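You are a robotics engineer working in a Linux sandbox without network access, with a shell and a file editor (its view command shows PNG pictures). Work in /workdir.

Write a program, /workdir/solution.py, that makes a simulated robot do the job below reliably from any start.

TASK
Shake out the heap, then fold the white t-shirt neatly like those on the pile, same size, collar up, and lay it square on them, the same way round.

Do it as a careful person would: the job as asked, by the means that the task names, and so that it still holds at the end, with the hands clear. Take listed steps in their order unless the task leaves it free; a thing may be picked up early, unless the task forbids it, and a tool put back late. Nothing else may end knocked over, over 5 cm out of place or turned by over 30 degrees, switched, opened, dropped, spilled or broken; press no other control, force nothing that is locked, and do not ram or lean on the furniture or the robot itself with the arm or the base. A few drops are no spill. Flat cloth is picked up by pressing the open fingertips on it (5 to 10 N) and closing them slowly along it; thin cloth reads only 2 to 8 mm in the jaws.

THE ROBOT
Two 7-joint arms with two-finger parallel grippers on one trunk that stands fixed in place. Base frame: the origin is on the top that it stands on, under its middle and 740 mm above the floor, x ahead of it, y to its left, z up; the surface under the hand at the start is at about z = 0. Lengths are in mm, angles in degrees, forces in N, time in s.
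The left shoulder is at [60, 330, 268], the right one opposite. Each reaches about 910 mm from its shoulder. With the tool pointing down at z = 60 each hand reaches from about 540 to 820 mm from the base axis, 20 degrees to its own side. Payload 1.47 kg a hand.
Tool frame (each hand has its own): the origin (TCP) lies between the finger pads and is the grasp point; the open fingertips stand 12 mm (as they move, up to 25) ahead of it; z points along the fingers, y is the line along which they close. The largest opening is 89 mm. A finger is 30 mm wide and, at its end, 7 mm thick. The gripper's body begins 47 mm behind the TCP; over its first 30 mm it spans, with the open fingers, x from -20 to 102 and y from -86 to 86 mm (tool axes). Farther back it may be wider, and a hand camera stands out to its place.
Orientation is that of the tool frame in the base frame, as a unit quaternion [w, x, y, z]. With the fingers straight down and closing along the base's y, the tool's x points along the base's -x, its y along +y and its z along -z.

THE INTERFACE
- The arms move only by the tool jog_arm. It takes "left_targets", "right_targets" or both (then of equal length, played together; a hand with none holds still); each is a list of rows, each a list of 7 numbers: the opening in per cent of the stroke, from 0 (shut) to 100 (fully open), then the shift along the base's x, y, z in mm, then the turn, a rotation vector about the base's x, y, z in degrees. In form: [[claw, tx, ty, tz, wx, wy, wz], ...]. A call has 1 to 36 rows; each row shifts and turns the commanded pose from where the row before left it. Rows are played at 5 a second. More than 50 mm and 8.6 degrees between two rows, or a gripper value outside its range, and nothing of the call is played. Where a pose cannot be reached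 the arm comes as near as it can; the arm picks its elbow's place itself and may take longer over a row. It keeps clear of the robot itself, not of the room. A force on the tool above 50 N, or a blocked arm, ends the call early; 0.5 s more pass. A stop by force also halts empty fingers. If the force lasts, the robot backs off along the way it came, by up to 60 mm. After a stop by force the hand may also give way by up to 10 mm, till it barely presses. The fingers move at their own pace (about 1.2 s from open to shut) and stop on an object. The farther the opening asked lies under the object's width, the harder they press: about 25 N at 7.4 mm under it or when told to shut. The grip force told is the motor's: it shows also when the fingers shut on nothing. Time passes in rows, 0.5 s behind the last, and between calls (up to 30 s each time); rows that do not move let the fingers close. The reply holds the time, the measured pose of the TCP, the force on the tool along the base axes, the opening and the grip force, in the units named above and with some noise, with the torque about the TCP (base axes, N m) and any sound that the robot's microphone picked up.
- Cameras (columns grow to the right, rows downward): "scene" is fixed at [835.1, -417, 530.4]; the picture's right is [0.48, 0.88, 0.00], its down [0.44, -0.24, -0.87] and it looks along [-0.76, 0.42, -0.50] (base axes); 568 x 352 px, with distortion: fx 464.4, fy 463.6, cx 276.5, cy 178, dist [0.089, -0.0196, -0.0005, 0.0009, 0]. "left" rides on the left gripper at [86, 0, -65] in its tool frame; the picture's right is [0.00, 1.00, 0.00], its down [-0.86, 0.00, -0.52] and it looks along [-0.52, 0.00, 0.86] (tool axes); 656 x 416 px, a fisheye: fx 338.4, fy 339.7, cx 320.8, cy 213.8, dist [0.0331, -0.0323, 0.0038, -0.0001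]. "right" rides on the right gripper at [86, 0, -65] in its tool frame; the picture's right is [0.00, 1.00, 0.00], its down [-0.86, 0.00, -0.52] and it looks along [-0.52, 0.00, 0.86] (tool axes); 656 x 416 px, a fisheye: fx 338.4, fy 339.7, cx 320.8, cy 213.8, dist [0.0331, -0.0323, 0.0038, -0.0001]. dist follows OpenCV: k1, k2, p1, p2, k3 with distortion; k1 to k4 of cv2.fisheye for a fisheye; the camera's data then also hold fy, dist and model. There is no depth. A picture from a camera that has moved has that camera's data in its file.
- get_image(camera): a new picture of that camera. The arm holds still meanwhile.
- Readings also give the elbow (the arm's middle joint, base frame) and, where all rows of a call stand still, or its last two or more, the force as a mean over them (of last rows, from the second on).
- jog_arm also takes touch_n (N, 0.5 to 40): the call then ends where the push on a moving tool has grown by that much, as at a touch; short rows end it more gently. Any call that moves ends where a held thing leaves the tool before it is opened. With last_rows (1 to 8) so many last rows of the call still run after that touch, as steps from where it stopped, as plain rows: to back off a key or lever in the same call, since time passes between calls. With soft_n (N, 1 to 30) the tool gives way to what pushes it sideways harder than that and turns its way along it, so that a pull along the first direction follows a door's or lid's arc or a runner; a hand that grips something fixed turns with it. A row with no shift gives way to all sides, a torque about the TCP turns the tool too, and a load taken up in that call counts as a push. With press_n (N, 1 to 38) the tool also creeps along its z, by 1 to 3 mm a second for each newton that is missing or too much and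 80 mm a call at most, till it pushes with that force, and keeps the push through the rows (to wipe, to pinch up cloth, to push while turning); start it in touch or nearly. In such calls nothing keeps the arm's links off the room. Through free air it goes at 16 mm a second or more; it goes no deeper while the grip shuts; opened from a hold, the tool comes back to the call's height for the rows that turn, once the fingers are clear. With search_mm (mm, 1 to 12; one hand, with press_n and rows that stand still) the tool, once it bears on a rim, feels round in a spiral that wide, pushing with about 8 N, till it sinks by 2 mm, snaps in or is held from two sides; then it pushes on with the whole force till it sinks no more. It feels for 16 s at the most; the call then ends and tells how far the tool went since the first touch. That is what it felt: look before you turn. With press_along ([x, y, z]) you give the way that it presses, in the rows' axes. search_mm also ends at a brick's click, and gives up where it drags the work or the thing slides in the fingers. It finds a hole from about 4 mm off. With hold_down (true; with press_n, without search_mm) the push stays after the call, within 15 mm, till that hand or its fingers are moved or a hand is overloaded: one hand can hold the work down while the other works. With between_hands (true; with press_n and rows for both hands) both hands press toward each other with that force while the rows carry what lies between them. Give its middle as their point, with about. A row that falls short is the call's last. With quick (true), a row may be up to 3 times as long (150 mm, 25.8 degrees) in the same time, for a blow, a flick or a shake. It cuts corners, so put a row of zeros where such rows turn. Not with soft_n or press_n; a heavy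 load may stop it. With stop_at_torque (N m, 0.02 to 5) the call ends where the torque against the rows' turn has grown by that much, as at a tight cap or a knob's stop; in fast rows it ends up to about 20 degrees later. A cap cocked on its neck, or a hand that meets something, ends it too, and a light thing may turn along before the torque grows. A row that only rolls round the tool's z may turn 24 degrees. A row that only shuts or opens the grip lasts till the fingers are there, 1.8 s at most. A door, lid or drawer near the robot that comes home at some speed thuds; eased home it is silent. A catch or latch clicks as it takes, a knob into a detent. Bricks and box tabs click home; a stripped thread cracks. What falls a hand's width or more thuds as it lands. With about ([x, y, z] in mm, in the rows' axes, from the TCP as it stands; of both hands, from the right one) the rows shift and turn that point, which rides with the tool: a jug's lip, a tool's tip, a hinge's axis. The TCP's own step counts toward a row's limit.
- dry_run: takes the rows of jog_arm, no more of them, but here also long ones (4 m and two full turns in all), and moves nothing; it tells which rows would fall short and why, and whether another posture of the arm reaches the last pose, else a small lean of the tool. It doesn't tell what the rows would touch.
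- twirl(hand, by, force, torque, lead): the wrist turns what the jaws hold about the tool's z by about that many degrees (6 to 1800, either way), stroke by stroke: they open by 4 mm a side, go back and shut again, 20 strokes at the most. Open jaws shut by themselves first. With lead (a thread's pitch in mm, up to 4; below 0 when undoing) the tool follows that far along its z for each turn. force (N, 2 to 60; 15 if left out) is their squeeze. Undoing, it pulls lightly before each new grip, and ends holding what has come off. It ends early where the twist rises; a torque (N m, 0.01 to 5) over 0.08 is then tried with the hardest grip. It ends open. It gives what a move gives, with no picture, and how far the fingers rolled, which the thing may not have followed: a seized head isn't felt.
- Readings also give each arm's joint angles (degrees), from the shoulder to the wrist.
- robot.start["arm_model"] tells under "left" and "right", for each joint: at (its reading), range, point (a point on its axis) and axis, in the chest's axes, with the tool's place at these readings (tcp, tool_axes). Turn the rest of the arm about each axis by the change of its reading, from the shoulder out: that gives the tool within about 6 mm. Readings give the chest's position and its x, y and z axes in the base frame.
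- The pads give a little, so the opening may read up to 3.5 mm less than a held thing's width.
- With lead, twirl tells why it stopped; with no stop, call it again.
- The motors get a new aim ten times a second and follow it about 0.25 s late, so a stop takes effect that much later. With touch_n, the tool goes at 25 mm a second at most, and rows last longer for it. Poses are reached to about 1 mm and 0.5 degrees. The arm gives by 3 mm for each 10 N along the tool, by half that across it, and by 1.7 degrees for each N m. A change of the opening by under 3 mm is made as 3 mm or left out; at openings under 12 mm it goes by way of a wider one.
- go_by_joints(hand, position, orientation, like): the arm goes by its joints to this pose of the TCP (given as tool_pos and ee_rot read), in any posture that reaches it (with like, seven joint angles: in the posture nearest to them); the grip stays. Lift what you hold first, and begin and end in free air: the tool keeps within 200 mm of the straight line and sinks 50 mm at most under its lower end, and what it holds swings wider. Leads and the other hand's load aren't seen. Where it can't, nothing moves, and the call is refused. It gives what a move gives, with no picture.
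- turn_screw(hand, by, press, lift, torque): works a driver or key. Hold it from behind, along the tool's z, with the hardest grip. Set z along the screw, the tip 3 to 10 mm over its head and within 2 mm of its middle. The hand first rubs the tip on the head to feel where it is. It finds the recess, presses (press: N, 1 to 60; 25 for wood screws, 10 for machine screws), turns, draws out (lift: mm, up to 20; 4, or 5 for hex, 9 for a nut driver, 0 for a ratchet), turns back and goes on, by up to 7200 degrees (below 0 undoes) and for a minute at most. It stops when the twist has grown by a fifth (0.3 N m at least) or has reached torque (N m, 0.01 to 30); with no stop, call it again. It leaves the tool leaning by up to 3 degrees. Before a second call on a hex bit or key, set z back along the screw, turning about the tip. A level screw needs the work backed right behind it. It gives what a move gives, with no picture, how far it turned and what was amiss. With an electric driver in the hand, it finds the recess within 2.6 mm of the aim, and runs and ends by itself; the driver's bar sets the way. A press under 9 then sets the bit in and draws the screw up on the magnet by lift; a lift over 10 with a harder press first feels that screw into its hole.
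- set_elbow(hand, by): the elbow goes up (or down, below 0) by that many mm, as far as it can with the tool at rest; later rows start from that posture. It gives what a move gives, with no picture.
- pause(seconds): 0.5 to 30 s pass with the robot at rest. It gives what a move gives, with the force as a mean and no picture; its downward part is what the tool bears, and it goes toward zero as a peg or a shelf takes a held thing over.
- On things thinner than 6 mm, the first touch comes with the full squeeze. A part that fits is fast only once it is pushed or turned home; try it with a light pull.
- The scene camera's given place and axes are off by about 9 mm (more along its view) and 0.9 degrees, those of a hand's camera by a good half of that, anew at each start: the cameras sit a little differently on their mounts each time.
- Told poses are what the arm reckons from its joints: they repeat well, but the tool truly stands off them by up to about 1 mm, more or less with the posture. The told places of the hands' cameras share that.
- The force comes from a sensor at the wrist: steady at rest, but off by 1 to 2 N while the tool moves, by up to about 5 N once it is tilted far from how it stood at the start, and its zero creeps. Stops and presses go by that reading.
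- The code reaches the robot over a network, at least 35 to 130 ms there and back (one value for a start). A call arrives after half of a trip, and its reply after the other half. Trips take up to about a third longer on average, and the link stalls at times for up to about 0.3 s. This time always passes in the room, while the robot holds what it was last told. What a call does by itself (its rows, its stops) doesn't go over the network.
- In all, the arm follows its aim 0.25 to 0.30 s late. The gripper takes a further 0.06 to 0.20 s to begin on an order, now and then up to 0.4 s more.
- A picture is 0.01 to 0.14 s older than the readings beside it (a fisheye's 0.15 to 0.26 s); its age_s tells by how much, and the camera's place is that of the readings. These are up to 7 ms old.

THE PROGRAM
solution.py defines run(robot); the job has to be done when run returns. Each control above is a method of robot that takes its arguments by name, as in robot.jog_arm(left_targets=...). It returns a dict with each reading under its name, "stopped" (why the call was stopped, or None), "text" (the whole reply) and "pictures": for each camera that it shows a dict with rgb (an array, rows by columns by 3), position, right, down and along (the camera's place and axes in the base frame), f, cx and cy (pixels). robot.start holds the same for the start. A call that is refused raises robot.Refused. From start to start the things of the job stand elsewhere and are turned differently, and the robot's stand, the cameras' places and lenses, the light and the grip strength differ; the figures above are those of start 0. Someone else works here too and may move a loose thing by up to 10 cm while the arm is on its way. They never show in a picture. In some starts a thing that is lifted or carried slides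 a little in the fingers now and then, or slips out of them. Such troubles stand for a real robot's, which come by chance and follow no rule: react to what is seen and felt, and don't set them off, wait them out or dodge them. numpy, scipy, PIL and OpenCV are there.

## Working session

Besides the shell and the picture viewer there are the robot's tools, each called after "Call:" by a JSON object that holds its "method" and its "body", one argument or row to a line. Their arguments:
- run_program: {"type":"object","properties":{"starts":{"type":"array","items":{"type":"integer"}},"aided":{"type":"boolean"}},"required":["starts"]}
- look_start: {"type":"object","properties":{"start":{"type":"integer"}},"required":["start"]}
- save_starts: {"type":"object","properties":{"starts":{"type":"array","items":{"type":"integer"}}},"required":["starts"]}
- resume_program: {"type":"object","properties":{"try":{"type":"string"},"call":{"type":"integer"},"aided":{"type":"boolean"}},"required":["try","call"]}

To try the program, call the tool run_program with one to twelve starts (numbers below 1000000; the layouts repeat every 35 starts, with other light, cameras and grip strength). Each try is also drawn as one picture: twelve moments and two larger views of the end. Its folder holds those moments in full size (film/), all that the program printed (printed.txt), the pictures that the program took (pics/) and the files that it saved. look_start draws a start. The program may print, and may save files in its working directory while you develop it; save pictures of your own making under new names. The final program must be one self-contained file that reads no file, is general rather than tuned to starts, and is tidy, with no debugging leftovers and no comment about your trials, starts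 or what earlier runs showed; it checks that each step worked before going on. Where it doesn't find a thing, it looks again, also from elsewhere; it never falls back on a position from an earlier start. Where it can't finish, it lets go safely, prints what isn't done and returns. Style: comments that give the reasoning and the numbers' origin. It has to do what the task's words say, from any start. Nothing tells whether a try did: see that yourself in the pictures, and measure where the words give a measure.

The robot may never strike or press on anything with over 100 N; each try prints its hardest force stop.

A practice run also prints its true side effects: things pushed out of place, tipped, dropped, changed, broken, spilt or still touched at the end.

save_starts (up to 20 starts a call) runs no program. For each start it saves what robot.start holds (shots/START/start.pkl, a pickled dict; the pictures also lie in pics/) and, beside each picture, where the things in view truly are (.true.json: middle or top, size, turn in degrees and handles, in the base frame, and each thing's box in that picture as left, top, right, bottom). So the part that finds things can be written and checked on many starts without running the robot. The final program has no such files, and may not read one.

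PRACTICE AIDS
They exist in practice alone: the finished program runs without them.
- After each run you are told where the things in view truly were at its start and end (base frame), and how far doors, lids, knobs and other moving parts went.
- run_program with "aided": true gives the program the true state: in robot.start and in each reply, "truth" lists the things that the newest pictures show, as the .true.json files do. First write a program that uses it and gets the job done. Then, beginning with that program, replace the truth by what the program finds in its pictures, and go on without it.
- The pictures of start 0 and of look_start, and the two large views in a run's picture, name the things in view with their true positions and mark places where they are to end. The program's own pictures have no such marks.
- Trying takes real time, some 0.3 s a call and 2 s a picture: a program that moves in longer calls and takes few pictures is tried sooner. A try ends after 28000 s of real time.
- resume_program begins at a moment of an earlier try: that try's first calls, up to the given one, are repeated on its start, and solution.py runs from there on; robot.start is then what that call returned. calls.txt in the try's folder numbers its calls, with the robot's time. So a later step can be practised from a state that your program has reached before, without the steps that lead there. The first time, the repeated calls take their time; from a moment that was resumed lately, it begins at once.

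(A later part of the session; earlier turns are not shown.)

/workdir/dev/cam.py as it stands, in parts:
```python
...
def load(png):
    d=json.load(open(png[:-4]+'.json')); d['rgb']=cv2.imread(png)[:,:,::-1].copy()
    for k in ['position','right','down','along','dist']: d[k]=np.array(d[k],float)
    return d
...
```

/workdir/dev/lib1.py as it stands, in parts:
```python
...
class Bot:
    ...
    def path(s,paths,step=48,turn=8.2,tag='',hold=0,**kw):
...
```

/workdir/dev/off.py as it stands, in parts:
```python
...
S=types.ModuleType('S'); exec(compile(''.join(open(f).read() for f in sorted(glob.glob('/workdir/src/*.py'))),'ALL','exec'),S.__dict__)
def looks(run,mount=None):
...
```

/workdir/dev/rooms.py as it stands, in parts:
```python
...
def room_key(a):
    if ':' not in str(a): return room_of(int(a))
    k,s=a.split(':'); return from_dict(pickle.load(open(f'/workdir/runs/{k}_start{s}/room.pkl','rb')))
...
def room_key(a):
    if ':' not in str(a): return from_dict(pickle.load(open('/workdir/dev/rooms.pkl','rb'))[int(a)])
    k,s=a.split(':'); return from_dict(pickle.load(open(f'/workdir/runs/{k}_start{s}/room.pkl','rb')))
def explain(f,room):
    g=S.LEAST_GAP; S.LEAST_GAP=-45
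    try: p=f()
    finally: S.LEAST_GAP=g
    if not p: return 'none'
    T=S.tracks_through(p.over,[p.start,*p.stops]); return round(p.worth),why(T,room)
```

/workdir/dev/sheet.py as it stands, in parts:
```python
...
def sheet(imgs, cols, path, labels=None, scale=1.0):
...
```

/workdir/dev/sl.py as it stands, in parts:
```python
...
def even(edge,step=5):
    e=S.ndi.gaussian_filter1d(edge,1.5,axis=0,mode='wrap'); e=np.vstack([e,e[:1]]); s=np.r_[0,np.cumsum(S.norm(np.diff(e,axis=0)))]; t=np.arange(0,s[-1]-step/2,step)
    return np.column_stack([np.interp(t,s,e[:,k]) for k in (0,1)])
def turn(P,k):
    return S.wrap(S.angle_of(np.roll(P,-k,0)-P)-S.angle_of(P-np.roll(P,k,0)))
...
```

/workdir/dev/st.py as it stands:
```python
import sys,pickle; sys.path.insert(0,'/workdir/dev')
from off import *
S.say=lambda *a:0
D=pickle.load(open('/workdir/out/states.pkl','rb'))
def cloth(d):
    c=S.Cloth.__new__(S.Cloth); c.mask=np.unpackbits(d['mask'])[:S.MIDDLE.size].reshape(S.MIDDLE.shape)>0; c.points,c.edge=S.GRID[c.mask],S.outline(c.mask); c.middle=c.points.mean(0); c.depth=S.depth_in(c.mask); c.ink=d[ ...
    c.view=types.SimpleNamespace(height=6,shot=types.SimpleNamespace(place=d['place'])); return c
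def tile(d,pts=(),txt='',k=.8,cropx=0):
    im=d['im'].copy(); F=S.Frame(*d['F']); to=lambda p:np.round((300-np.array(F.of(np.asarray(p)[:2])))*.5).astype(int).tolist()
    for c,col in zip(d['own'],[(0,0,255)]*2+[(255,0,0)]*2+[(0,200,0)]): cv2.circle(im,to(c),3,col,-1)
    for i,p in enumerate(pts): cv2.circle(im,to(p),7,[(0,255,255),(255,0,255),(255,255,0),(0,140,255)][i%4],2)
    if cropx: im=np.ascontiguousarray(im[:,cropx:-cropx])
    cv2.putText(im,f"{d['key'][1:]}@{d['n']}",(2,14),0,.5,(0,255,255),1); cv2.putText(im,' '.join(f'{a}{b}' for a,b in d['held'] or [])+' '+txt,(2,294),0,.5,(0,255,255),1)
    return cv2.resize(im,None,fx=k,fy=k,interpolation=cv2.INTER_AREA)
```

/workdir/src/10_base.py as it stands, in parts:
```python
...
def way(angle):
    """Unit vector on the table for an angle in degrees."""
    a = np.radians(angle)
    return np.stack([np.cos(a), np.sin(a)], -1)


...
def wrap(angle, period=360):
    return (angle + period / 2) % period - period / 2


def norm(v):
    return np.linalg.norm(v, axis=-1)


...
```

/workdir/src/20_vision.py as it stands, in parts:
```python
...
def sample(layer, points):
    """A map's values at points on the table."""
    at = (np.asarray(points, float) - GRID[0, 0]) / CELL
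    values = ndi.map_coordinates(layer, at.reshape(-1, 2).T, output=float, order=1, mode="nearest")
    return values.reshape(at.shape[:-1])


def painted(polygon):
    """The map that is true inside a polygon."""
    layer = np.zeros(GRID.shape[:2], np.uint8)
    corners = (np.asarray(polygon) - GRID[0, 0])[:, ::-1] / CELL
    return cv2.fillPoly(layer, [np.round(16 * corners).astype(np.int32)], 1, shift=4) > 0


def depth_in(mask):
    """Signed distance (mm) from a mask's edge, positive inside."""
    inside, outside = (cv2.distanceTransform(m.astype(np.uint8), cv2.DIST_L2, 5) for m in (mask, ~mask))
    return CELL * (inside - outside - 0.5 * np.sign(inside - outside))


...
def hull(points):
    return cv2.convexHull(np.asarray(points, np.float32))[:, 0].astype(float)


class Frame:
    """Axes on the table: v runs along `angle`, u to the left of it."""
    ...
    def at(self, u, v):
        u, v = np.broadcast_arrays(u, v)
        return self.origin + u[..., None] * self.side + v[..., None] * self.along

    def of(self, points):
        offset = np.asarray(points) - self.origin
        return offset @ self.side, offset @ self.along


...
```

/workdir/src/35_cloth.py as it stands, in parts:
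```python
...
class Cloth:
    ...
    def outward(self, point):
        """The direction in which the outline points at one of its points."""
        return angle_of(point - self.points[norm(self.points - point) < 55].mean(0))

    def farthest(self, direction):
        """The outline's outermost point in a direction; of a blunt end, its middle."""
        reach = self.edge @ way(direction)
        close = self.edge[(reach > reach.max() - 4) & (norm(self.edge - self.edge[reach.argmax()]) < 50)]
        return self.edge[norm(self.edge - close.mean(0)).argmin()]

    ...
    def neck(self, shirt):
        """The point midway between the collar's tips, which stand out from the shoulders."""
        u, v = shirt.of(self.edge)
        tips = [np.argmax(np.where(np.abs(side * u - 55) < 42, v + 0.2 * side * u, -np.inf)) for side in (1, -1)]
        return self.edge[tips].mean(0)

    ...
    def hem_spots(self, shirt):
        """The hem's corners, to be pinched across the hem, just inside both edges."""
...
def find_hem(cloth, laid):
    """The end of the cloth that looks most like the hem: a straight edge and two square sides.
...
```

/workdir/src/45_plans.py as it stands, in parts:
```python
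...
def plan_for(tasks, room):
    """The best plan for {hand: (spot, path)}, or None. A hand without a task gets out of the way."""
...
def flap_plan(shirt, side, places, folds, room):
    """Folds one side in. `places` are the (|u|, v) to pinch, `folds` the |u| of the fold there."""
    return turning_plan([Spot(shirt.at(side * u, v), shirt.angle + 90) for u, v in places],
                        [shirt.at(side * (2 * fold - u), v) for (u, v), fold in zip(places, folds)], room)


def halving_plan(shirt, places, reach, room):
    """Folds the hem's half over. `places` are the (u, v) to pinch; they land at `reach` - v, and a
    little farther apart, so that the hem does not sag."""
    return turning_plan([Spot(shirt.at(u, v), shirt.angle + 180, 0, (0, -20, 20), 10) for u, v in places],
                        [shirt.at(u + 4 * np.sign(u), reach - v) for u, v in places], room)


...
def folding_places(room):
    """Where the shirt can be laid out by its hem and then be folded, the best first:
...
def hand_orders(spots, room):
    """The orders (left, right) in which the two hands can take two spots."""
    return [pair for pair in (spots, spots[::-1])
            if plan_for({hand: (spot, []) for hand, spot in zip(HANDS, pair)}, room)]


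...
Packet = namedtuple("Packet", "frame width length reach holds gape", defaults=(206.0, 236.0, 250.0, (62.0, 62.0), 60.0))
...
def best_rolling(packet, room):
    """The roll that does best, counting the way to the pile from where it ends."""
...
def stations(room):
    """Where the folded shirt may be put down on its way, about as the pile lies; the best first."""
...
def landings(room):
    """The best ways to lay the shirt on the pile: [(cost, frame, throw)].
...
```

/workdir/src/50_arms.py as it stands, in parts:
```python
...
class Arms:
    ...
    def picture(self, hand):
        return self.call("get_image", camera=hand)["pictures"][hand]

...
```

View /workdir/out/a.png

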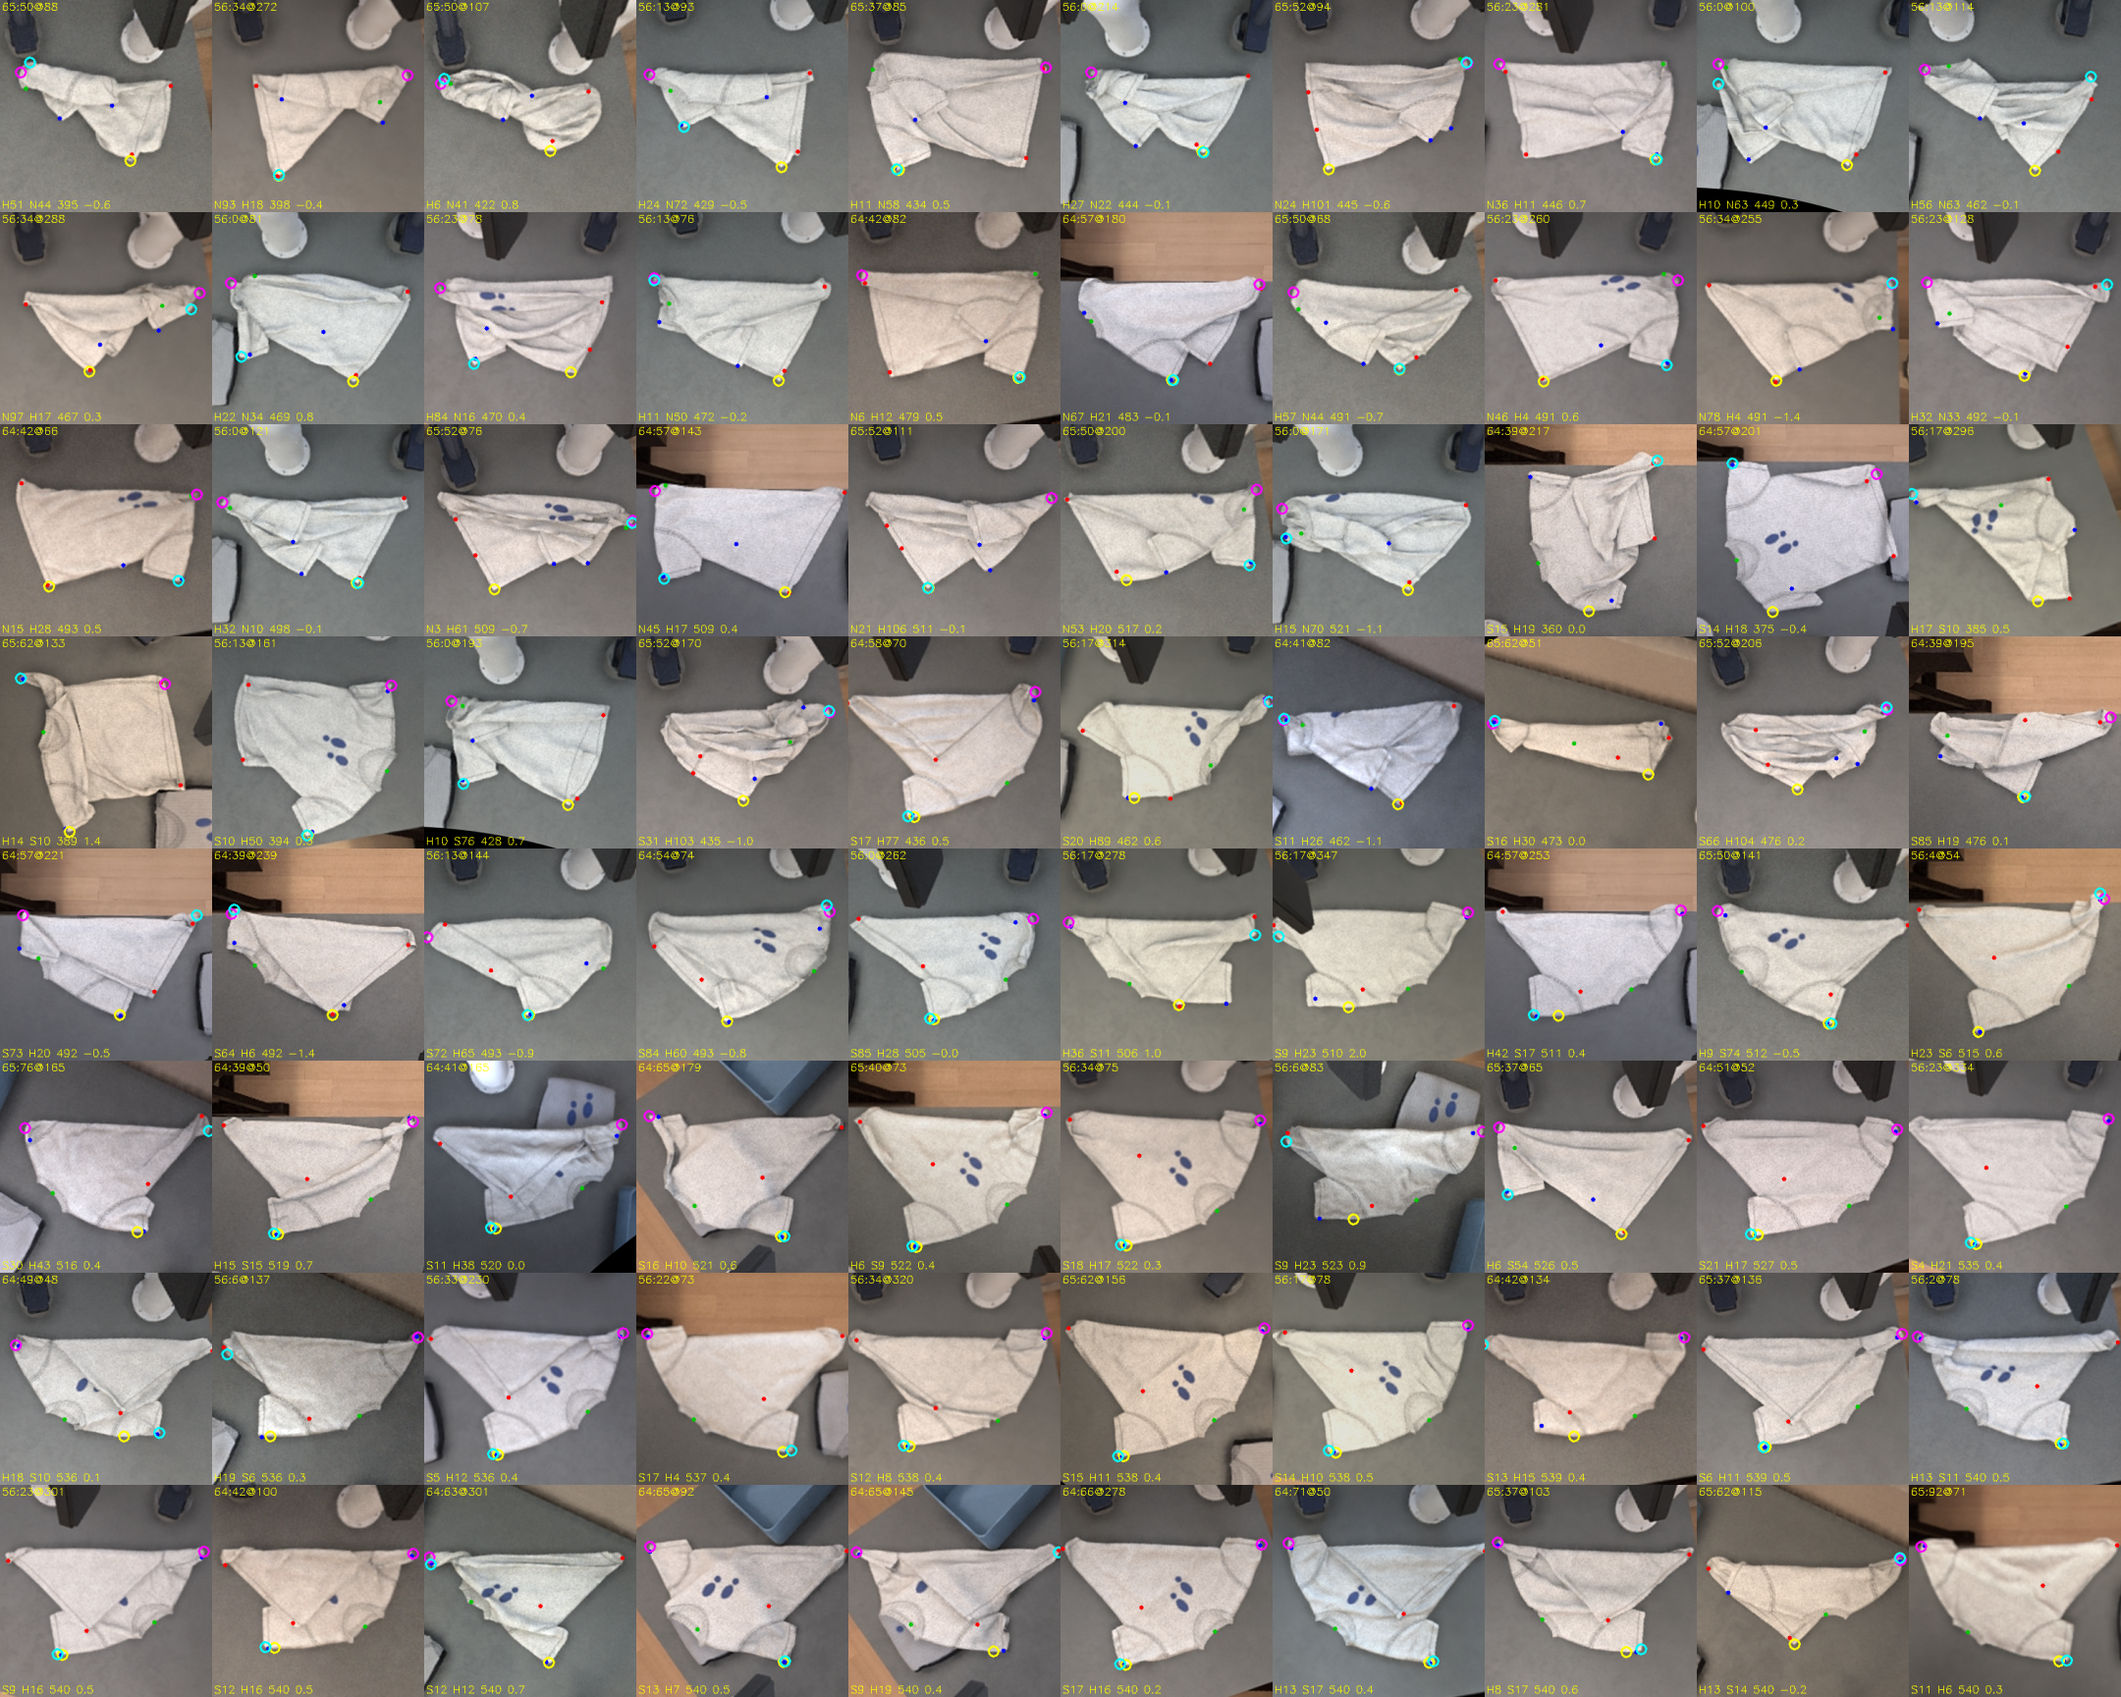

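```bash
cd /workdir; export OMP_NUM_THREADS=1 OPENBLAS_NUM_THREADS=1; cat > dev/sl2.py <<'E'
import sys; sys.path.insert(0,'/workdir/dev')
from st import *; from sl import even,turn
from scipy.optimize import minimize
def cands(c,F):
    P=even(c.edge); t=turn(P,4); sg=np.sign(t.sum()); t*=sg; idx=np.flatnonzero((t==S.ndi.maximum_filter1d(t,9,mode='wrap'))&(t>35)); out=[]
    H=S.hull(c.edge).astype(np.float32); defect=np.array([cv2.pointPolygonTest(H,tuple(map(float,p)),True) for p in P]); n=len(P); U,V=F.of(P)
    for i in idx:
        arc=5*np.abs(S.wrap(np.arange(n)-i,n)); d=S.norm(c.points-P[i]); f={'t':min(t[i],90)/90,'t8':turn(P,8)[i]*sg/90}
        for r in (55,90,130): f[f'f{r}']=(d<r).sum()*4/np.pi/r**2
        for a,b in ((60,130),(100,160),(130,200),(160,240)):
            w=np.interp(arc,[a,b],[1,0]); f[f'n{a}']=(np.clip(-t,0,70)*w).max()/70; f[f'd{a}']=(np.minimum(defect,40)*w).max()/40
        f['ink']=0 if len(c.ink)<40 else (S.norm(P[i]-c.ink.mean(0))>290)*1.0
        f['back']=(V.max()-V[i])/400; f['mid']=np.exp(-((V.max()-V[i]-230)/70)**2); f['off']=abs(U[i]-F.of(c.middle)[0])/100; f['own']=defect[i]/40; f['far']=S.norm(P[i]-c.middle)/200
        f['down']=-S.way(c.outward(P[i]))@F.along
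        out.append((P[i],f))
    return out
if __name__=='__main__':
  R=[]
  for j,_ in pickle.load(open('/workdir/out/cands.pkl','rb')):
    d=D[j]
    if d['laid']:
        c=cloth(d); F=S.Frame(*d['laid']); R.append((j,[x for x in cands(c,F) if x[1]['back']>.28],c.farthest(F.angle+180)))
  pickle.dump(R,open('/workdir/out/cands2.pkl','wb'))
E
python3 dev/sl2.py; python3 - <<'E'
import sys; sys.path.insert(0,'/workdir/dev')
from st import *
from scipy.optimize import minimize
R0=pickle.load(open('out/cands2.pkl','rb'))
for kind in ('s','d','sd'):
    R=[r for r in R0 if D[r[0]]['kind'] in kind and r[1]]; names=list(R[0][1][0][1]); X=np.array([[f[k] for k in names] for j,C,_ in R for p,f in C]); G=np.array([j for j,C,_ in R for p,f in C])
    dd=np.array([S.norm(D[j]['own'][:,:2]-p) for j,C,_ in R for p,f in C]); dS=dd[:,2:4].min(1); dO=np.minimum(dd[:,:2].min(1),dd[:,4]-30); y=dS<35; use=y|(dS>100)|(dO<40)
    cat=np.array([''.join(sorted(a for a,b in D[j]['held'])) for j,_,_ in R]); old=np.array([S.norm(D[j]['own'][2:4,:2]-a).min()<35 for j,_,a in R]); has=np.array([y[G==j].any() for j,_,_ in R])
    print(kind,'old',{k:f'{old[cat==k].sum()}/{has[cat==k].sum()}/{(cat==k).sum()}' for k in sorted(set(cat))})
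    def fit(cols):
        A=np.column_stack([X[:,cols],np.ones(len(X))]); r=minimize(lambda w:np.logaddexp(0,-(2*y[use]-1)*(A[use]@w)).sum()+.03*w@w,np.zeros(A.shape[1])); return r.fun,r.x,A@r.x
    cols=[]
    for _ in range(6):
        k=min((k for k in range(len(names)) if k not in cols),key=lambda k:fit(cols+[k])[0]); cols.append(k); L,w,s=fit(cols); top=np.array([np.flatnonzero(G==j)[s[G==j].argmax()] for j,_,_ in R])
        print(' ',[names[c] for c in cols],round(L),w.round(1),' '.join(f'{k}:{y[top][cat==k].sum()}+{(~use[top])[cat==k].sum()}' for k in sorted(set(cat))))
E
```

```text
s old {np.str_('HN'): '5/27/27', np.str_('HS'): '36/47/53', np.str_('SS'): '0/1/3'}
  ['d130'] 116 [ 4.9 -4.5] HN:20+6 HS:23+7 SS:1+0
  ['d130', 'own'] 90 [ 6.4 -5.4 -5.1] HN:23+3 HS:46+3 SS:1+0
  ['d130', 'own', 'n130'] 79 [ 4.4 -6.4  3.7 -6.2] HN:23+3 HS:45+3 SS:1+0
  ['d130', 'own', 'n130', 'mid'] 69 [ 4.2 -6.2  4.4 -3.  -5. ] HN:24+0 HS:44+4 SS:1+0
  ['d130', 'own', 'n130', 'mid', 'ink'] 66 [ 4.  -6.2  4.4 -3.  -3.1 -4.7] HN:24+0 HS:45+4 SS:1+0
  ['d130', 'own', 'n130', 'mid', 'ink', 'f130'] 64 [ 3.4 -4.6  4.6 -2.8 -3.3 -5.8 -2.6] HN:24+0 HS:45+3 SS:1+0
d old {np.str_('H'): '14/26/34', np.str_('N'): '0/16/24', np.str_('S'): '20/34/48'}
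  ['n160'] 195 [ 2.8 -3.5] H:6+13 N:11+4 S:9+9
  ['n160', 'down'] 188 [ 2.5  1.4 -4.1] H:15+5 N:5+3 S:13+6
  ['n160', 'down', 'ink'] 184 [ 2.3  1.5 -3.3 -3.9] H:15+5 N:6+4 S:14+6
  ['n160', 'down', 'ink', 'back'] 182 [ 2.1  2.2 -3.2 -1.3 -2.9] H:15+4 N:8+5 S:17+5
  ['n160', 'down', 'ink', 'back', 'f55'] 180 [ 2.2  2.1 -3.3 -1.6 -3.5 -1.5] H:16+5 N:10+2 S:23+4
  ['n160', 'down', 'ink', 'back', 'f55', 'off'] 180 [ 2.2  2.5 -3.3 -1.4 -3.1  0.5 -2.4] H:17+5 N:12+2 S:22+4
sd old {np.str_('H'): '14/26/34', np.str_('HN'): '5/27/27', np.str_('HS'): '36/47/53', np.str_('N'): '0/16/24', np.str_('S'): '20/34/48', np.str_('SS'): '0/1/3'}
  ['n160'] 321 [ 3.7 -4. ] H:6+13 HN:19+5 HS:22+7 N:11+4 S:9+9 SS:1+0
  ['n160', 'down'] 295 [ 3.9  2.1 -5.5] H:15+5 HN:19+3 HS:38+5 N:5+3 S:13+6 SS:1+0
  ['n160', 'down', 'n60'] 286 [ 4.7  1.8 -1.4 -5.2] H:17+4 HN:19+0 HS:43+1 N:5+1 S:14+3 SS:1+0
  ['n160', 'down', 'n60', 'ink'] 280 [ 4.6  1.9 -1.5 -3.8 -5. ] H:17+4 HN:20+0 HS:43+2 N:6+3 S:15+3 SS:1+0
  ['n160', 'down', 'n60', 'ink', 'back'] 274 [ 4.9  2.3 -1.5 -3.7 -1.4 -4.4] H:17+4 HN:22+0 HS:42+2 N:6+5 S:15+3 SS:1+0
  ['n160', 'down', 'n60', 'ink', 'back', 'f130'] 267 [ 4.4  2.  -0.6 -3.9 -2.1 -6.5 -1.5] H:17+5 HN:20+1 HS:45+3 N:9+1 S:18+3 SS:1+0
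```

```bash
cd /workdir; export OMP_NUM_THREADS=1 OPENBLAS_NUM_THREADS=1; python3 - <<'E'
import sys,itertools; sys.path.insert(0,'/workdir/dev')
from st import *
R=[j for j,_,_ in pickle.load(open('out/cands2.pkl','rb')) if D[j]['kind']=='s']; Z=[]
for j in R:
    d=D[j]; c=cloth(d); F=S.Frame(*d['laid']); e=c.edge; bay=S.sample(S.depth_in(S.painted(S.hull(e))),e); v=F.of(e)[1]; apart=S.norm(e[:,None]-e)
    fill={s:S.sample(S.ndi.gaussian_filter(c.mask*1.,s/2),e) for s in (12,18,26)}
    dd=S.norm(e[:,None]-d['own'][:,:2]); dS=dd[:,2:4].min(1); dO=np.minimum(dd[:,:2].min(1),dd[:,4]-30)
    near={(a,cap):(np.minimum(bay,cap)*np.interp(apart,[a,a+70],[1,0])).max(1) for a in (70,90,110,130) for cap in (25,40)}
    Z.append((bay,v.max()-v,fill,near,dS<35,(dS<100)&(dO>40),''.join(sorted(a for a,b in d['held']))))
out=[]
for k,s,wf,wo,wb in itertools.product(Z[0][3],(12,18,26),(60,120,200),(.5,1,2),(0,.03,.08)):
    r=[(z[4][i],z[5][i],z[6]) for z in Z for i in [np.where(z[1]>110,z[3][k]-wo*z[0]-wf*z[2][s]+wb*z[1],-1e9).argmax()]]
    out.append((sum(a or .6*b for a,b,c in r),k,s,wf,wo,wb,[(cc,int(sum(a for a,b,c in r if c==cc)),int(sum(b and not a for a,b,c in r if c==cc))) for cc in ('HN','HS')]))
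out.sort(key=lambda o:-o[0]); print(len(Z)); [print(o) for o in out[:12]]; print(out[len(out)//2])
E
python3 - <<'E'
import sys; sys.path.insert(0,'/workdir/dev')
from st import *; from rooms import room_key
for d in D:
    if d['key']=='065:40' and d['n'] in (114,133):
        c=cloth(d); sh,l=S.find_hem(c,S.Frame(*d['laid'])); longer=sh.of(c.neck(sh))[1]-478
        half=np.vstack([np.linspace(*pair,8) for pair in (([10,0],[160,0]),([176,15],[176,255]),([110,454+longer],[55,478+longer]))])
        print(d['whole'],l,S.sample(c.depth,sh.at(half[:,0]*[[1],[-1]],half[:,1])).round(), sh.origin, d['own'])
E
grep -B8 -m2 'TROUBLE' runs/065_start62/log.txt | cut -c1-260;  grep -B5 -m2 'TROUBLE' runs/065_start45/log.txt | cut -c1-260
```

```text
83
(np.float64(70.6), (90, 40), 26, 60, 1, 0.03, [('HN', 21, 3), ('HS', 45, 3)])
(np.float64(70.0), (90, 40), 26, 60, 2, 0.03, [('HN', 21, 2), ('HS', 45, 3)])
(np.float64(70.0), (90, 40), 26, 120, 2, 0.03, [('HN', 22, 2), ('HS', 44, 3)])
(np.float64(70.0), (110, 40), 26, 60, 1, 0.03, [('HN', 20, 2), ('HS', 46, 3)])
(np.float64(70.0), (110, 40), 26, 60, 2, 0.03, [('HN', 20, 2), ('HS', 46, 3)])
(np.float64(69.6), (90, 40), 26, 60, 0.5, 0.03, [('HN', 21, 3), ('HS', 44, 3)])
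(np.float64(69.6), (90, 40), 26, 60, 0.5, 0.08, [('HN', 19, 3), ('HS', 46, 3)])
(np.float64(69.6), (110, 40), 26, 60, 0.5, 0.03, [('HN', 20, 3), ('HS', 45, 3)])
(np.float64(69.0), (90, 40), 26, 120, 0.5, 0.03, [('HN', 22, 2), ('HS', 43, 3)])
(np.float64(69.0), (90, 40), 26, 120, 1, 0.03, [('HN', 22, 2), ('HS', 43, 3)])
(np.float64(68.60000000000001), (90, 40), 12, 60, 0.5, 0.08, [('HN', 19, 3), ('HS', 45, 3)])
(np.float64(68.60000000000001), (90, 40), 12, 60, 1, 0.08, [('HN', 19, 3), ('HS', 45, 3)])
(np.float64(56.800000000000004), (90, 25), 26, 60, 0.5, 0, [('HN', 14, 1), ('HS', 40, 2)])
False 0.882652086422144 [[ -1.  -1.  -1.   1.   2.   2. -17. -35. -38. -11.  -2.  -0.   2.   3.
    3.   3.  -2.  -2.  -2.  -2.  -2.  -0.   3.  -0.]
 [ -2.  -2.  -2.  -2.   0.   2.   7.   5.  -2.  -2.  -2.  -0.   0.   1.
   -0.   1.  -3.  -3.  -3.  -3.  -4.  -3.  -1.   1.]] [ 285.15355974 -207.54788553] [[ 443. -234.    2.]
 [ 131. -184.    2.]
 [ 179.  178.    1.]
 [ 523.  108.    1.]
 [ 366.  252.    2.]]
False 0.8885660544513699 [[  0.  -1.   1.   1.   2.  -2. -21. -39. -38.  -9.  -3.  -1.  -2.   0.
   -1.   0.  -6.  -8.  -7.  -6.  -4.   0.   2.  -5.]
 [ -1.   1.   0.   0.  -0.  -0.  -2.   1.  -8.  -5.  -1.   0.  -1.  -2.
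   -2.  -2.  -3.  -4.  -5.  -5.  -6.  -5.  -4.  -2.]] [ 261.06801966 -206.09138899] [[ 414. -228.    5.]
 [ 102. -180.    2.]
 [ 175.  178.    1.]
 [ 500.  108.    1.]
 [ 345.  245.    2.]]
59 [1401] t=162 carry<stretch L[328,424,426,217,0,0] w4.1 F[3,-2,0] e49 R[688,117,426,325,34,24] w3.7 F[-2,2,0] e1 
  span 470.15
60 [1454] t=164 shake<lay L[327,424,426,218,0,0] w4.1 F[2,-2,0] e48 R[689,118,422,325,34,24] w3.7 F[-2,2,0] e1 
61 [1525] t=167 carry<lay L[167,227,199,217,-21,22] w4.1 F[3,-2,0] e128 R[526,-79,201,325,17,8] w3.7 F[-2,2,0] e0 
62 [1564] t=168 go_by_joints<reset_elbows L[168,227,199,218,-21,21] w4.1 F[2,-2,0] e2 R[526,-79,201,325,17,8] w3.7 F[-2,2,0] e1 
63 [1623] t=170 carry<lay L[61,100,31,218,1,0] w4.1 F[2,-1,1] e52 R[420,-206,35,325,6,2] w3.7 F[-2,2,0] e2 
64 [1657] t=172 let_go<lay L[60,100,31,218,1,0] w30.9 F[0,0,0] e53 R[421,-206,34,325,6,2] w31.6 F[0,0,0] e2 
65 [1683] t=173 let_go<lay L[33,67,47,218,0,-12] w30.9 F[0,0,0] e48 R[393,-239,87,325,6,2] w31.6 F[0,0,0] e13  left hand out of reach, approached as far as the arm can: row 3 (row 3: the arm 
TROUBLE solution.py", line 1703, in lay
--
state 0.8 []
lay to [288,-260] 250.0
  pinch -50.55 ('l', [38, 69, 42, 176, -28, 2])
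73 [1719] t=190 go_by_joints<travel L[125,46,297,177,-10,-12] w88.7 F[0,0,0] e10 R[322,-147,519,215,4,3] w44.5 F[0,0,0] e1 
74 [1722] t=192 go_by_joints<travel L[38,69,129,176,-29,-16] w88.7 F[0,-1,-1] e16 R[322,-147,519,215,4,3] w44.5 F[0,0,0] e2 
75 [1724] t=193 go_by_joints<travel L[38,69,129,176,-29,-16] w88.7 F[0,0,0] e16 R[370,-247,520,195,5,1] w44.5 F[0,0,0] e2 
76 [1727] t=194 pinch<lay L[38,69,129,176,-29,-16] w43.9 F[0,0,0] e16 R[369,-247,519,195,5,1] w44.5 F[0,0,0] e1 
77 [1729] t=196 pinch<lay L[38,70,68,175,-29,-3] w43.9 F[0,0,0] e1 R[369,-247,519,195,5,1] w44.5 F[0,0,0] e1  left hand out of reach, approached as far as the arm can: row 3 (row 3: the arm 
TROUBLE f.lay(*found)
66 [1517] t=161 carry<lay L[251,275,458,171,-6,1] w3.2 F[1,0,0] e96 R[566,219,459,351,29,31] w3.2 F[-1,0,-1] e21 
67 [1552] t=163 go_by_joints<reset_elbows L[251,275,458,171,-6,2] w3.2 F[1,0,0] e85 R[566,219,460,351,29,31] w3.2 F[-2,0,-1] e22 
68 [1643] t=167 carry<lay L[179,-137,32,170,0,0] w3.2 F[1,1,2] e35 R[494,-192,33,350,0,0] w3.2 F[-1,1,2] e13 
69 [1680] t=168 let_go<lay L[179,-137,31,170,0,0] w31.4 F[0,0,0] e35 R[494,-192,32,350,0,0] w31.4 F[0,0,0] e13 
70 [1743] t=171 let_go<lay L[173,-169,34,170,0,0] w31.4 F[0,0,0] e38 R[489,-227,40,351,-40,-9] w31.4 F[1,1,6] e116  left hand out of reach, approached as far as the arm can: row 6 (row 6: the arm 
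TROUBLE solution.py", line 1703, in lay
```

```bash
cd /workdir; export OMP_NUM_THREADS=1 OPENBLAS_NUM_THREADS=1; grep -h -o 'out of reach.*' runs/06[45]_*/printed.txt runs/06[45]_*/calls.txt | sort | uniq -c | head; sed -n 70,72p runs/065_start45/calls.txt | cut -c1-900; cat src/40_model.py
```

```text
      3 out of reach)
70 171.3 s jog_arm
71 173.0 s jog_arm
72 173.9 s jog_arm


# ---------------------------------------------------------------- the arms, as a model
# A pose is [x, y, z, yaw, lean_x, lean_y]. At yaw 0 the jaws close along y and the camera
# sits on the -x side; the lean tips the fingers toward +x and +y by so many degrees.
# The hand leans about its fingertips, so x, y, z is the TCP's place only while it is upright.

SHOULDER = {"left": np.array([60.0, 330.0, 268.0]), "right": np.array([60.0, -330.0, 268.0])}
# Link lengths from robot.start["arm_model"]: shoulder to elbow, elbow to wrist, and from
# the wrist along and across the tool to the TCP. The wrist's roll axis stands 12.7 degrees
# off the line from the elbow.
UPPER_ARM, FOREARM, TOOL_ALONG, TOOL_ACROSS, FOREARM_KINK = 297.7, 351.2, 247.0, 76.0, 12.7
TIPS = 22.0                     # from the TCP to where the fingertips hold cloth
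WRIST_RANGE = (148.0, 636.0)    # from the shoulder; the joints end at about 130 and 649
ROLL_RANGE = 160.0              # the last joint ends at 175
MAST_RADIUS = 40.0              # the post between the arms
# Balls that cover an arm. Those of the two long links are given along the link and toward
# the outside of the elbow's bend, those of the hand in the tool's axes; the last is the radius.
UPPER_BALLS = np.array([[100, 18, 62], [205, 37, 52], [UPPER_ARM, 0, 62]])
FOREARM_BALLS = np.array([[70, 55, 50], [165, 42, 48], [260, 20, 48], [FOREARM, 0, 54]])
HAND_BALLS = np.array([[0, 0, -247, 50], [0, 0, -190, 46], [0, 0, -140, 46],    # flange, force sensor
                       [0, 36, -85, 42], [0, -36, -85, 42], [90, 0, -78, 36],   # body, camera
                       [0, 18, -5, 24], [0, -18, -5, 24]], float)               # half-open fingers
BALL_RADII = np.concatenate([balls[:, -1] for balls in (UPPER_BALLS, FOREARM_BALLS, HAND_BALLS)])
ARM_BALLS = len(UPPER_BALLS) + len(FOREARM_BALLS)
# How far apart the balls of the two arms must stay; the robot keeps wider of an upper arm.
BALLS_APART = np.add.outer(*[BALL_RADII + 30 * (np.arange(len(BALL_RADII)) < 2)] * 2)


def rotation(pose):
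    pose = np.asarray(pose, float)
    zero = np.zeros_like(pose[..., 0])
    lean = Rotation.from_rotvec(np.stack([pose[..., 5], -pose[..., 4], zero], -1), degrees=True)
    yaw = Rotation.from_rotvec(np.stack([zero, zero, pose[..., 3]], -1), degrees=True)
    return lean * yaw * Rotation.from_quat([0, 1, 0, 0])


def tcp_at(poses):
    return poses[..., :3] - TIPS * (rotation(poses).apply([0, 0, 1]) + [0, 0, 1])


def heading(hand, point):
    return angle_of(np.asarray(point)[..., :2] - SHOULDER[hand][:2])


def pose_of(hand, place, turned):
    """The inverse of `rotation`, for a TCP at this place."""
    tool = turned.apply([0, 0, 1])
    lean = unit(tool[:2]) * np.degrees(np.arccos(np.clip(-tool[2], -1, 1)))
    yaw = -angle_of((rotation([0, 0, 0, 0, *lean]).inv() * turned).apply([1, 0, 0]))
    middle = heading(hand, place - TOOL_ALONG * tool) + 180
    return np.array([*(place + TIPS * (tool + [0, 0, 1])), middle + wrap(yaw - middle), *lean])


def turn_between(first, second, axis):
    return np.degrees(np.arctan2(np.sum(np.cross(first, second) * axis, 1), np.sum(first * second, 1)))


def elbow_up(hand, poses):
    """Elbow and wrist for each pose when the elbow is at its highest, and the reach to spare."""
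    camera_side, _, tool = rotation(poses).as_matrix().transpose(2, 0, 1)
    flange = tcp_at(poses) - TOOL_ALONG * tool - SHOULDER[hand]
    out = unit(flange * [1, 1, 0])
    side = np.cross(out, [0, 0, 1])
    across = unit(np.cross(side, tool))
    for _ in range(2):          # the wrist's offset turns with the forearm, so go round twice
        wrist = flange - TOOL_ACROSS * across
        span, along = norm(wrist), unit(wrist)
        foot = np.clip((span ** 2 + UPPER_ARM ** 2 - FOREARM ** 2) / (2 * span), -UPPER_ARM, UPPER_ARM)
        rise = np.sqrt(UPPER_ARM ** 2 - foot ** 2)
        elbow = foot[:, None] * along + rise[:, None] * unit(np.cross(side, along))
        forearm = unit(wrist - elbow)
        roll_axis = forearm - np.tan(np.radians(FOREARM_KINK)) * np.cross(side, forearm)
        across = unit(unit(roll_axis - np.sum(roll_axis * tool, 1)[:, None] * tool) + 0.5 * across)
    roll = poses[:, 3] - 180 - angle_of(out)
    roll += wrap(turn_between(camera_side, across, tool) - roll)
    # The joints spin where the wrist is straight, or right over the shoulder.
    spare = np.minimum.reduce([span - WRIST_RANGE[0], WRIST_RANGE[1] - span, 3 * (ROLL_RANGE - np.abs(roll)),
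                               3 * (turn_between(tool, roll_axis, side) - 12), np.sum(wrist * out, 1) - 80])
    return elbow + SHOULDER[hand], wrist + SHOULDER[hand], spare


def arm_balls(hand, poses, elbow, wrist):
    upper, fore = unit(elbow - SHOULDER[hand]), unit(wrist - elbow)
    hinge = unit(np.cross(upper, fore))
    return np.concatenate([
        SHOULDER[hand] + UPPER_BALLS[:, :2] @ np.stack([upper, np.cross(upper, hinge)], 1),
        elbow[:, None] + FOREARM_BALLS[:, :2] @ np.stack([fore, np.cross(fore, hinge)], 1),
        tcp_at(poses)[:, None] + HAND_BALLS[:, :3] @ rotation(poses).inv().as_matrix()], 1)


def room_for(hand, poses, room, posture=None):
    """For each pose, the least gap (mm) of one arm to its own limits, the robot's fixed parts
    and the room; and its balls. The posture is (elbows, wrists, reach to spare)."""
    shape, poses = poses.shape[:-1], poses.reshape(-1, 6)
    elbow, wrist, spare = posture or elbow_up(hand, poses)
    balls = arm_balls(hand, poses, elbow, wrist)
    flat, height = balls[..., :2], balls[..., 2]
    gaps = [norm(flat) - MAST_RADIUS, room.gap(flat, height), room.over_pile(flat, height)]
    # The columns that carry the arms, with the margins that the robot itself keeps from them.
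    own = np.hypot(norm(flat - SHOULDER[hand][:2]), np.maximum(height - SHOULDER[hand][2], 0)) - 68
    own[:, :ARM_BALLS] = np.inf         # the arm grows out of this one
    other = np.hypot(norm(flat - SHOULDER[OTHER[hand]][:2]), np.maximum(height - 380, 0))
    gaps += [own, other - np.interp(height, [100, 220], [68, 108])]
    gap = (np.minimum.reduce(gaps) - BALL_RADII).min(1)
    over_table = (height - BALL_RADII)[:, :-2].min(1)
    gap = np.minimum.reduce([gap, spare + 7, over_table])
    return gap.reshape(shape), balls.reshape(*shape, len(BALL_RADII), 3)


def between(left, right):
    """The gap between two arms, given as their balls."""
    squares = ((left ** 2).sum(-1)[..., None] + (right ** 2).sum(-1)[..., None, :]
               - 2 * left @ np.swapaxes(right, -1, -2))
    return (np.sqrt(np.maximum(squares, 0)) - BALLS_APART).min((-2, -1))


def clearance(tracks, room, postures=None):
    """The least gap at each row of the hands' tracks; a track of one pose is a hand at rest."""
    gaps, balls = zip(*(room_for(hand, tracks[hand], room, postures and postures[hand]) for hand in HANDS))
    return np.minimum.reduce([between(*balls)] + [gap for gap in gaps if len(gap) > 1])


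def eased(hand, poses, room):
    """The poses, leaning toward or away from the shoulder as little as gives the arm room."""
    eased_poses = np.array(poses, float)
    poses = eased_poses.reshape(-1, 6)
    tight = room_for(hand, poses, room)[0] < 20
    if tight.any():
        extra = np.arange(-54, 85, 6.0)
        tried = np.repeat(poses[tight, None], len(extra), 1)
        tried[..., 4:] += extra[:, None] * way(heading(hand, tried))
        worth = np.minimum(room_for(hand, tried, room)[0], 20) - 0.3 * np.abs(extra)
        poses[tight] = tried[np.arange(len(tried)), worth.argmax(1)]
    return eased_poses


def yaws_for(hand, point, closing):
    """The hand's yaws that close the jaws along this direction."""
    middle = heading(hand, point) + 180
    off = wrap(closing - 90 - middle, 180)
    return [middle + k for k in (off, off - np.copysign(180, off)) if abs(k) < ROLL_RANGE]


def tracks_through(start, stops, step=46.0):
    """Rows for both hands from their start poses through the stops ({hand: pose} each)."""
    now = {hand: np.array(start[hand], float) for hand in HANDS}
    tracks = {hand: [now[hand]] for hand in HANDS}
    moved = {hand for stop in stops for hand in stop}
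    for stop in stops:
        change = {hand: np.asarray(stop.get(hand, now[hand]), float) - now[hand] for hand in moved}
        # a row may shift by 50 mm and turn by 8.6 degrees, a quick one by three times that
        count = max(max(norm(d[:3]) / step, norm(d[3:]) / (7.5 if step < 50 else 24)) for d in change.values())
        count = max(1, int(np.ceil(count)))
        for hand, d in change.items():
            tracks[hand] += [now[hand] + d * k / count for k in range(1, count + 1)]
            now[hand] = now[hand] + d
    return {hand: np.array(track) for hand, track in tracks.items()}


class Chain:
    """An arm's seven joints. It follows rows with the least motion of the joints, whereby its
    elbow strays from the highest place, which the plans assume."""

    def __init__(self, hand, model):
        self.hand, chest = hand, SHOULDER[hand] * [0, 0, 1]
        self.at, self.limits = np.array(model["at"], float), np.array(model["range"], float)
        self.points, self.axes = model["point"] + chest, unit(np.array(model["axis"], float))
        self.tcp, self.tool = model["tcp"] + chest, np.transpose(model["tool_axes"])

    def placed(self, angles):
        """The joints' points and axes, the TCP and the tool's axes at these joint angles."""
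        turn, shift, points, axes = np.eye(3), np.zeros(3), [], []
        for point, axis, angle in zip(self.points, self.axes, np.radians(angles - self.at)):
            points.append(turn @ point + shift)
            axes.append(turn @ axis)
            turn = turn @ cv2.Rodrigues(axis * angle)[0]
            shift = points[-1] - turn @ point
        return np.array(points), np.array(axes), turn @ self.tcp + shift, turn @ self.tool

    def toward(self, angles, pose, rounds=3, used=np.ones((7, 1))):
        """The nearest joint angles that reach a pose (Gauss-Newton; a radian counts as 200 mm)."""
        place, goal = tcp_at(pose), rotation(pose).as_matrix()
        for _ in range(rounds):
            points, axes, tcp, tool = self.placed(angles)
            error = np.append(place - tcp, 200 * cv2.Rodrigues(goal @ tool.T)[0])
            effect = used * np.hstack([np.cross(axes, tcp - points), 200 * axes])
            change = np.degrees(effect @ np.linalg.solve(effect.T @ effect + 100 * np.eye(6), error))
            angles = angles + change * 20 / max(20, np.abs(change).max())
        return angles

    def posture(self, series):
        """The elbows, wrists and room to the joints' ends for a series of joint angles.

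        A third joint at 35 degrees counts as no room left, since from there on it strays fast."""
        points = np.array([self.placed(angles)[0] for angles in series])
        to_end = np.minimum(series - self.limits[:, 0], self.limits[:, 1] - series).min(1)
        return points[:, 3], points[:, 5], np.minimum(3 * (to_end - 4), np.maximum(35 - np.abs(series[:, 2]), -10))

    def follow(self, angles, track):
        """The postures along a track of rows."""
        return self.posture(np.array(list(accumulate(track, self.toward, initial=angles))[1:]))

    def sweep(self, begin, end):
        """The poses and postures on the way from one set of joint angles to another."""
        series = np.linspace(begin, end, 3 + int(np.abs((end - begin)[:6]).max() / 7 + abs(end[6] - begin[6]) / 30))
        poses = [pose_of(self.hand, tcp, Rotation.from_matrix(tool)) for *_, tcp, tool in map(self.placed, series)]
        return np.array(poses), self.posture(series)

    def angles_for(self, pose, third=0.0):
        """The joint angles for a pose, given the third; with none, the elbow is at its highest."""
        out, mirror = heading(self.hand, pose), np.sign(SHOULDER[self.hand][1])
        guess = np.array([-mirror * out, -20, third, 110, 0, 70, mirror * (pose[3] - 180 - out)])
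        return self.toward(guess, pose, 15, 1 - np.eye(7)[:, [2]])
```

```bash
cd /workdir; export OMP_NUM_THREADS=1 OPENBLAS_NUM_THREADS=1; python3 - <<'E'
import sys; sys.path.insert(0,'/workdir/dev')
from off import *; from rooms import room_key
L={l['n']:l for l in looks('runs/065_start40')}; ims=[]
for n in (112,114):
    sh=L[n]['shot']; im=sh.picture['rgb'][:,:,::-1].copy(); im[sh.clear==0]=im[sh.clear==0]//2+np.array([0,0,100],np.uint8); ims.append(im); print(L[n]['poses'])
sheet(ims,2,'out/a.png')
E
```

```text
{'left': array([3.79978047e+02, 3.30339995e+02, 5.19489141e+02, 1.79770588e+02,
       5.15850205e+00, 1.04301407e-01]), 'right': array([3.00118621e+02, 3.10960381e-01, 6.30262562e+02, 1.80236759e+02,
       2.86017252e+01, 4.92427573e+00])}
{'left': array([3.79978047e+02, 3.30239995e+02, 5.19589141e+02, 1.79770588e+02,
       5.15850205e+00, 1.04301407e-01]), 'right': array([286.49958574,  27.93271388, 630.3000058 , 180.        ,
        28.24960964,   4.97841481])}
```

View /workdir/out/a.png

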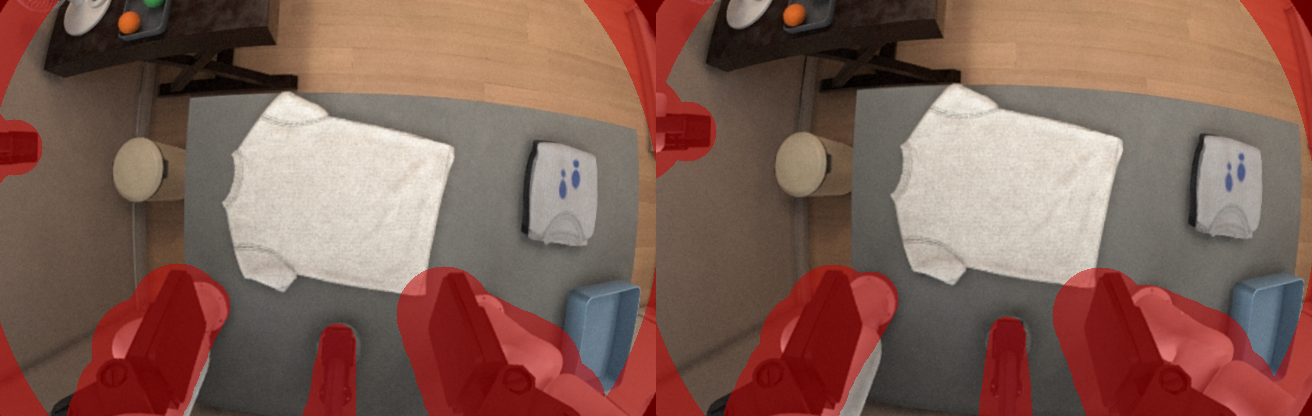

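```bash
cd /workdir; export OMP_NUM_THREADS=1 OPENBLAS_NUM_THREADS=1; tail -8 dev/rooms.py; cat > dev/t25.py <<'E'
import sys,time; sys.path.insert(0,'/workdir/dev')
from st import *; from rooms import *
key,ns=sys.argv[1],[int(a) for a in sys.argv[2:]]
R=room_key(key); t=time.time(); R.stations=S.stations(R); R.landings=S.landings(R); R.places=S.folding_places(R); print('cpu',round(time.time()-t),[(round(w),f.origin.astype(int).tolist(),int(f.angle),s) for w,f,s in R.places[:9]])
for d in D:
    if d['key']==key and d['n'] in ns:
        c=cloth(d); sh,l=S.find_hem(c,S.Frame(*d['laid'])); sp=c.hem_spots(sh); print(d['n'],'laid',d['laid'],'hem',sh.origin.round(),round(sh.angle),[s.point.round() for s in sp],'orders',len(S.hand_orders(sp,R)))
        for o in (sp,sp[::-1]): print('   ',explain(lambda:S.plan_for({h:(s,[]) for h,s in zip(S.HANDS,o)},R),R))
        P=[S.halving_plan(sh,[(-83,7),(83,7)],490,R)]+[S.flap_plan(sh,s,[(200,360),(168,20)],(107,116),R) for s in (1,-1)]+[S.best_rolling(S.Packet(S.Frame(sh.at(0,360),sh.angle),length=246,reach=260),R)]
        print('   worths',[p and round(p.worth) for p in P]); print('   ',explain(lambda:S.halving_plan(sh,[(-83,7),(83,7)],490,R),R))
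E
python3 dev/t25.py 065:50 180 > out/x1.txt & python3 dev/t25.py 065:76 79 97 > out/x2.txt; wait; cat out/x1.txt out/x2.txt; grep -E 'lay to|turns' runs/065_start50/log.txt | tail -4
```

```text
    if ':' not in str(a): return from_dict(pickle.load(open('/workdir/dev/rooms.pkl','rb'))[int(a)])
    k,s=a.split(':'); return from_dict(pickle.load(open(f'/workdir/runs/{k}_start{s}/room.pkl','rb')))
def explain(f,room):
    g=S.LEAST_GAP; S.LEAST_GAP=-45
    try: p=f()
    finally: S.LEAST_GAP=g
    if not p: return 'none'
    T=S.tracks_through(p.over,[p.start,*p.stops]); return round(p.worth),why(T,room)
cpu 67 [(11, [288, -164], 250, [-1]), (7, [320, -180], 260, [-1]), (6, [368, -180], 270, [-1]), (3, [336, -180], 270, [-1]), (2, [416, 268], 80, [1, -1]), (1, [448, -132], 300, [-1]), (0, [400, -164], 280, [-1]), (-2, [384, 252], 90, [-1]), (-2, [432, -180], 290, [-1])]
180 laid (array([ 288., -164.]), 250.0) hem [ 278. -198.] 68 [array([ 129., -139.]), array([ 425., -253.])] orders 0
    (-8, ['-17 r:pile:fin+@2/3'])
    (-8, ['-17 l:pile:fin+@2/3', '-12 r:limit@2/3[129, -139, 42, 338, 0, 0]'])
   worths [-6, 5, -23, 7]
    (-6, [])
cpu 45 [(-13, [240, -180], 240, [-1]), (-13, [576, 156], 20, [1]), (-26, [224, -164], 230, [-1]), (-32, [272, -164], 240, [-1]), (-42, [560, 124], 20, [1]), (-44, [192, -148], 220, [-1]), (-48, [352, 220], 80, [-1]), (-48, [416, 140], 60, [-1]), (-50, [256, -196], 260, [-1])]
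79 laid (array([576., 156.]), 20.0) hem [593. 163.] 202 [array([644.,  20.]), array([532., 304.])] orders 2
    (-26, ['-20 r:limit@2/3[532, 304, 42, 267, 1, 14]'])
    (8, [])
   worths [-19, -2, 7, -2]
    (-16, ['-23 r:limit@3/21[618, 84, 42, 112, -9, -4]', '4 l:mast:b+@20/21'])
97 laid (array([ 240., -180.]), 240.0) hem [ 237. -192.] 62 [array([  99., -116.]), array([ 379., -268.])] orders 2
    (6, [])
    (-2, [])
   worths [-46, 5, -4, -8]
    (-8, ['-10 l:pile:fin-@18/19', '-1 pair:cam-b-@18/19'])
  turns True
lay to [288,-164] 250.0
lay to [176,188] 170.0
lay to [176,108] 160.0
```

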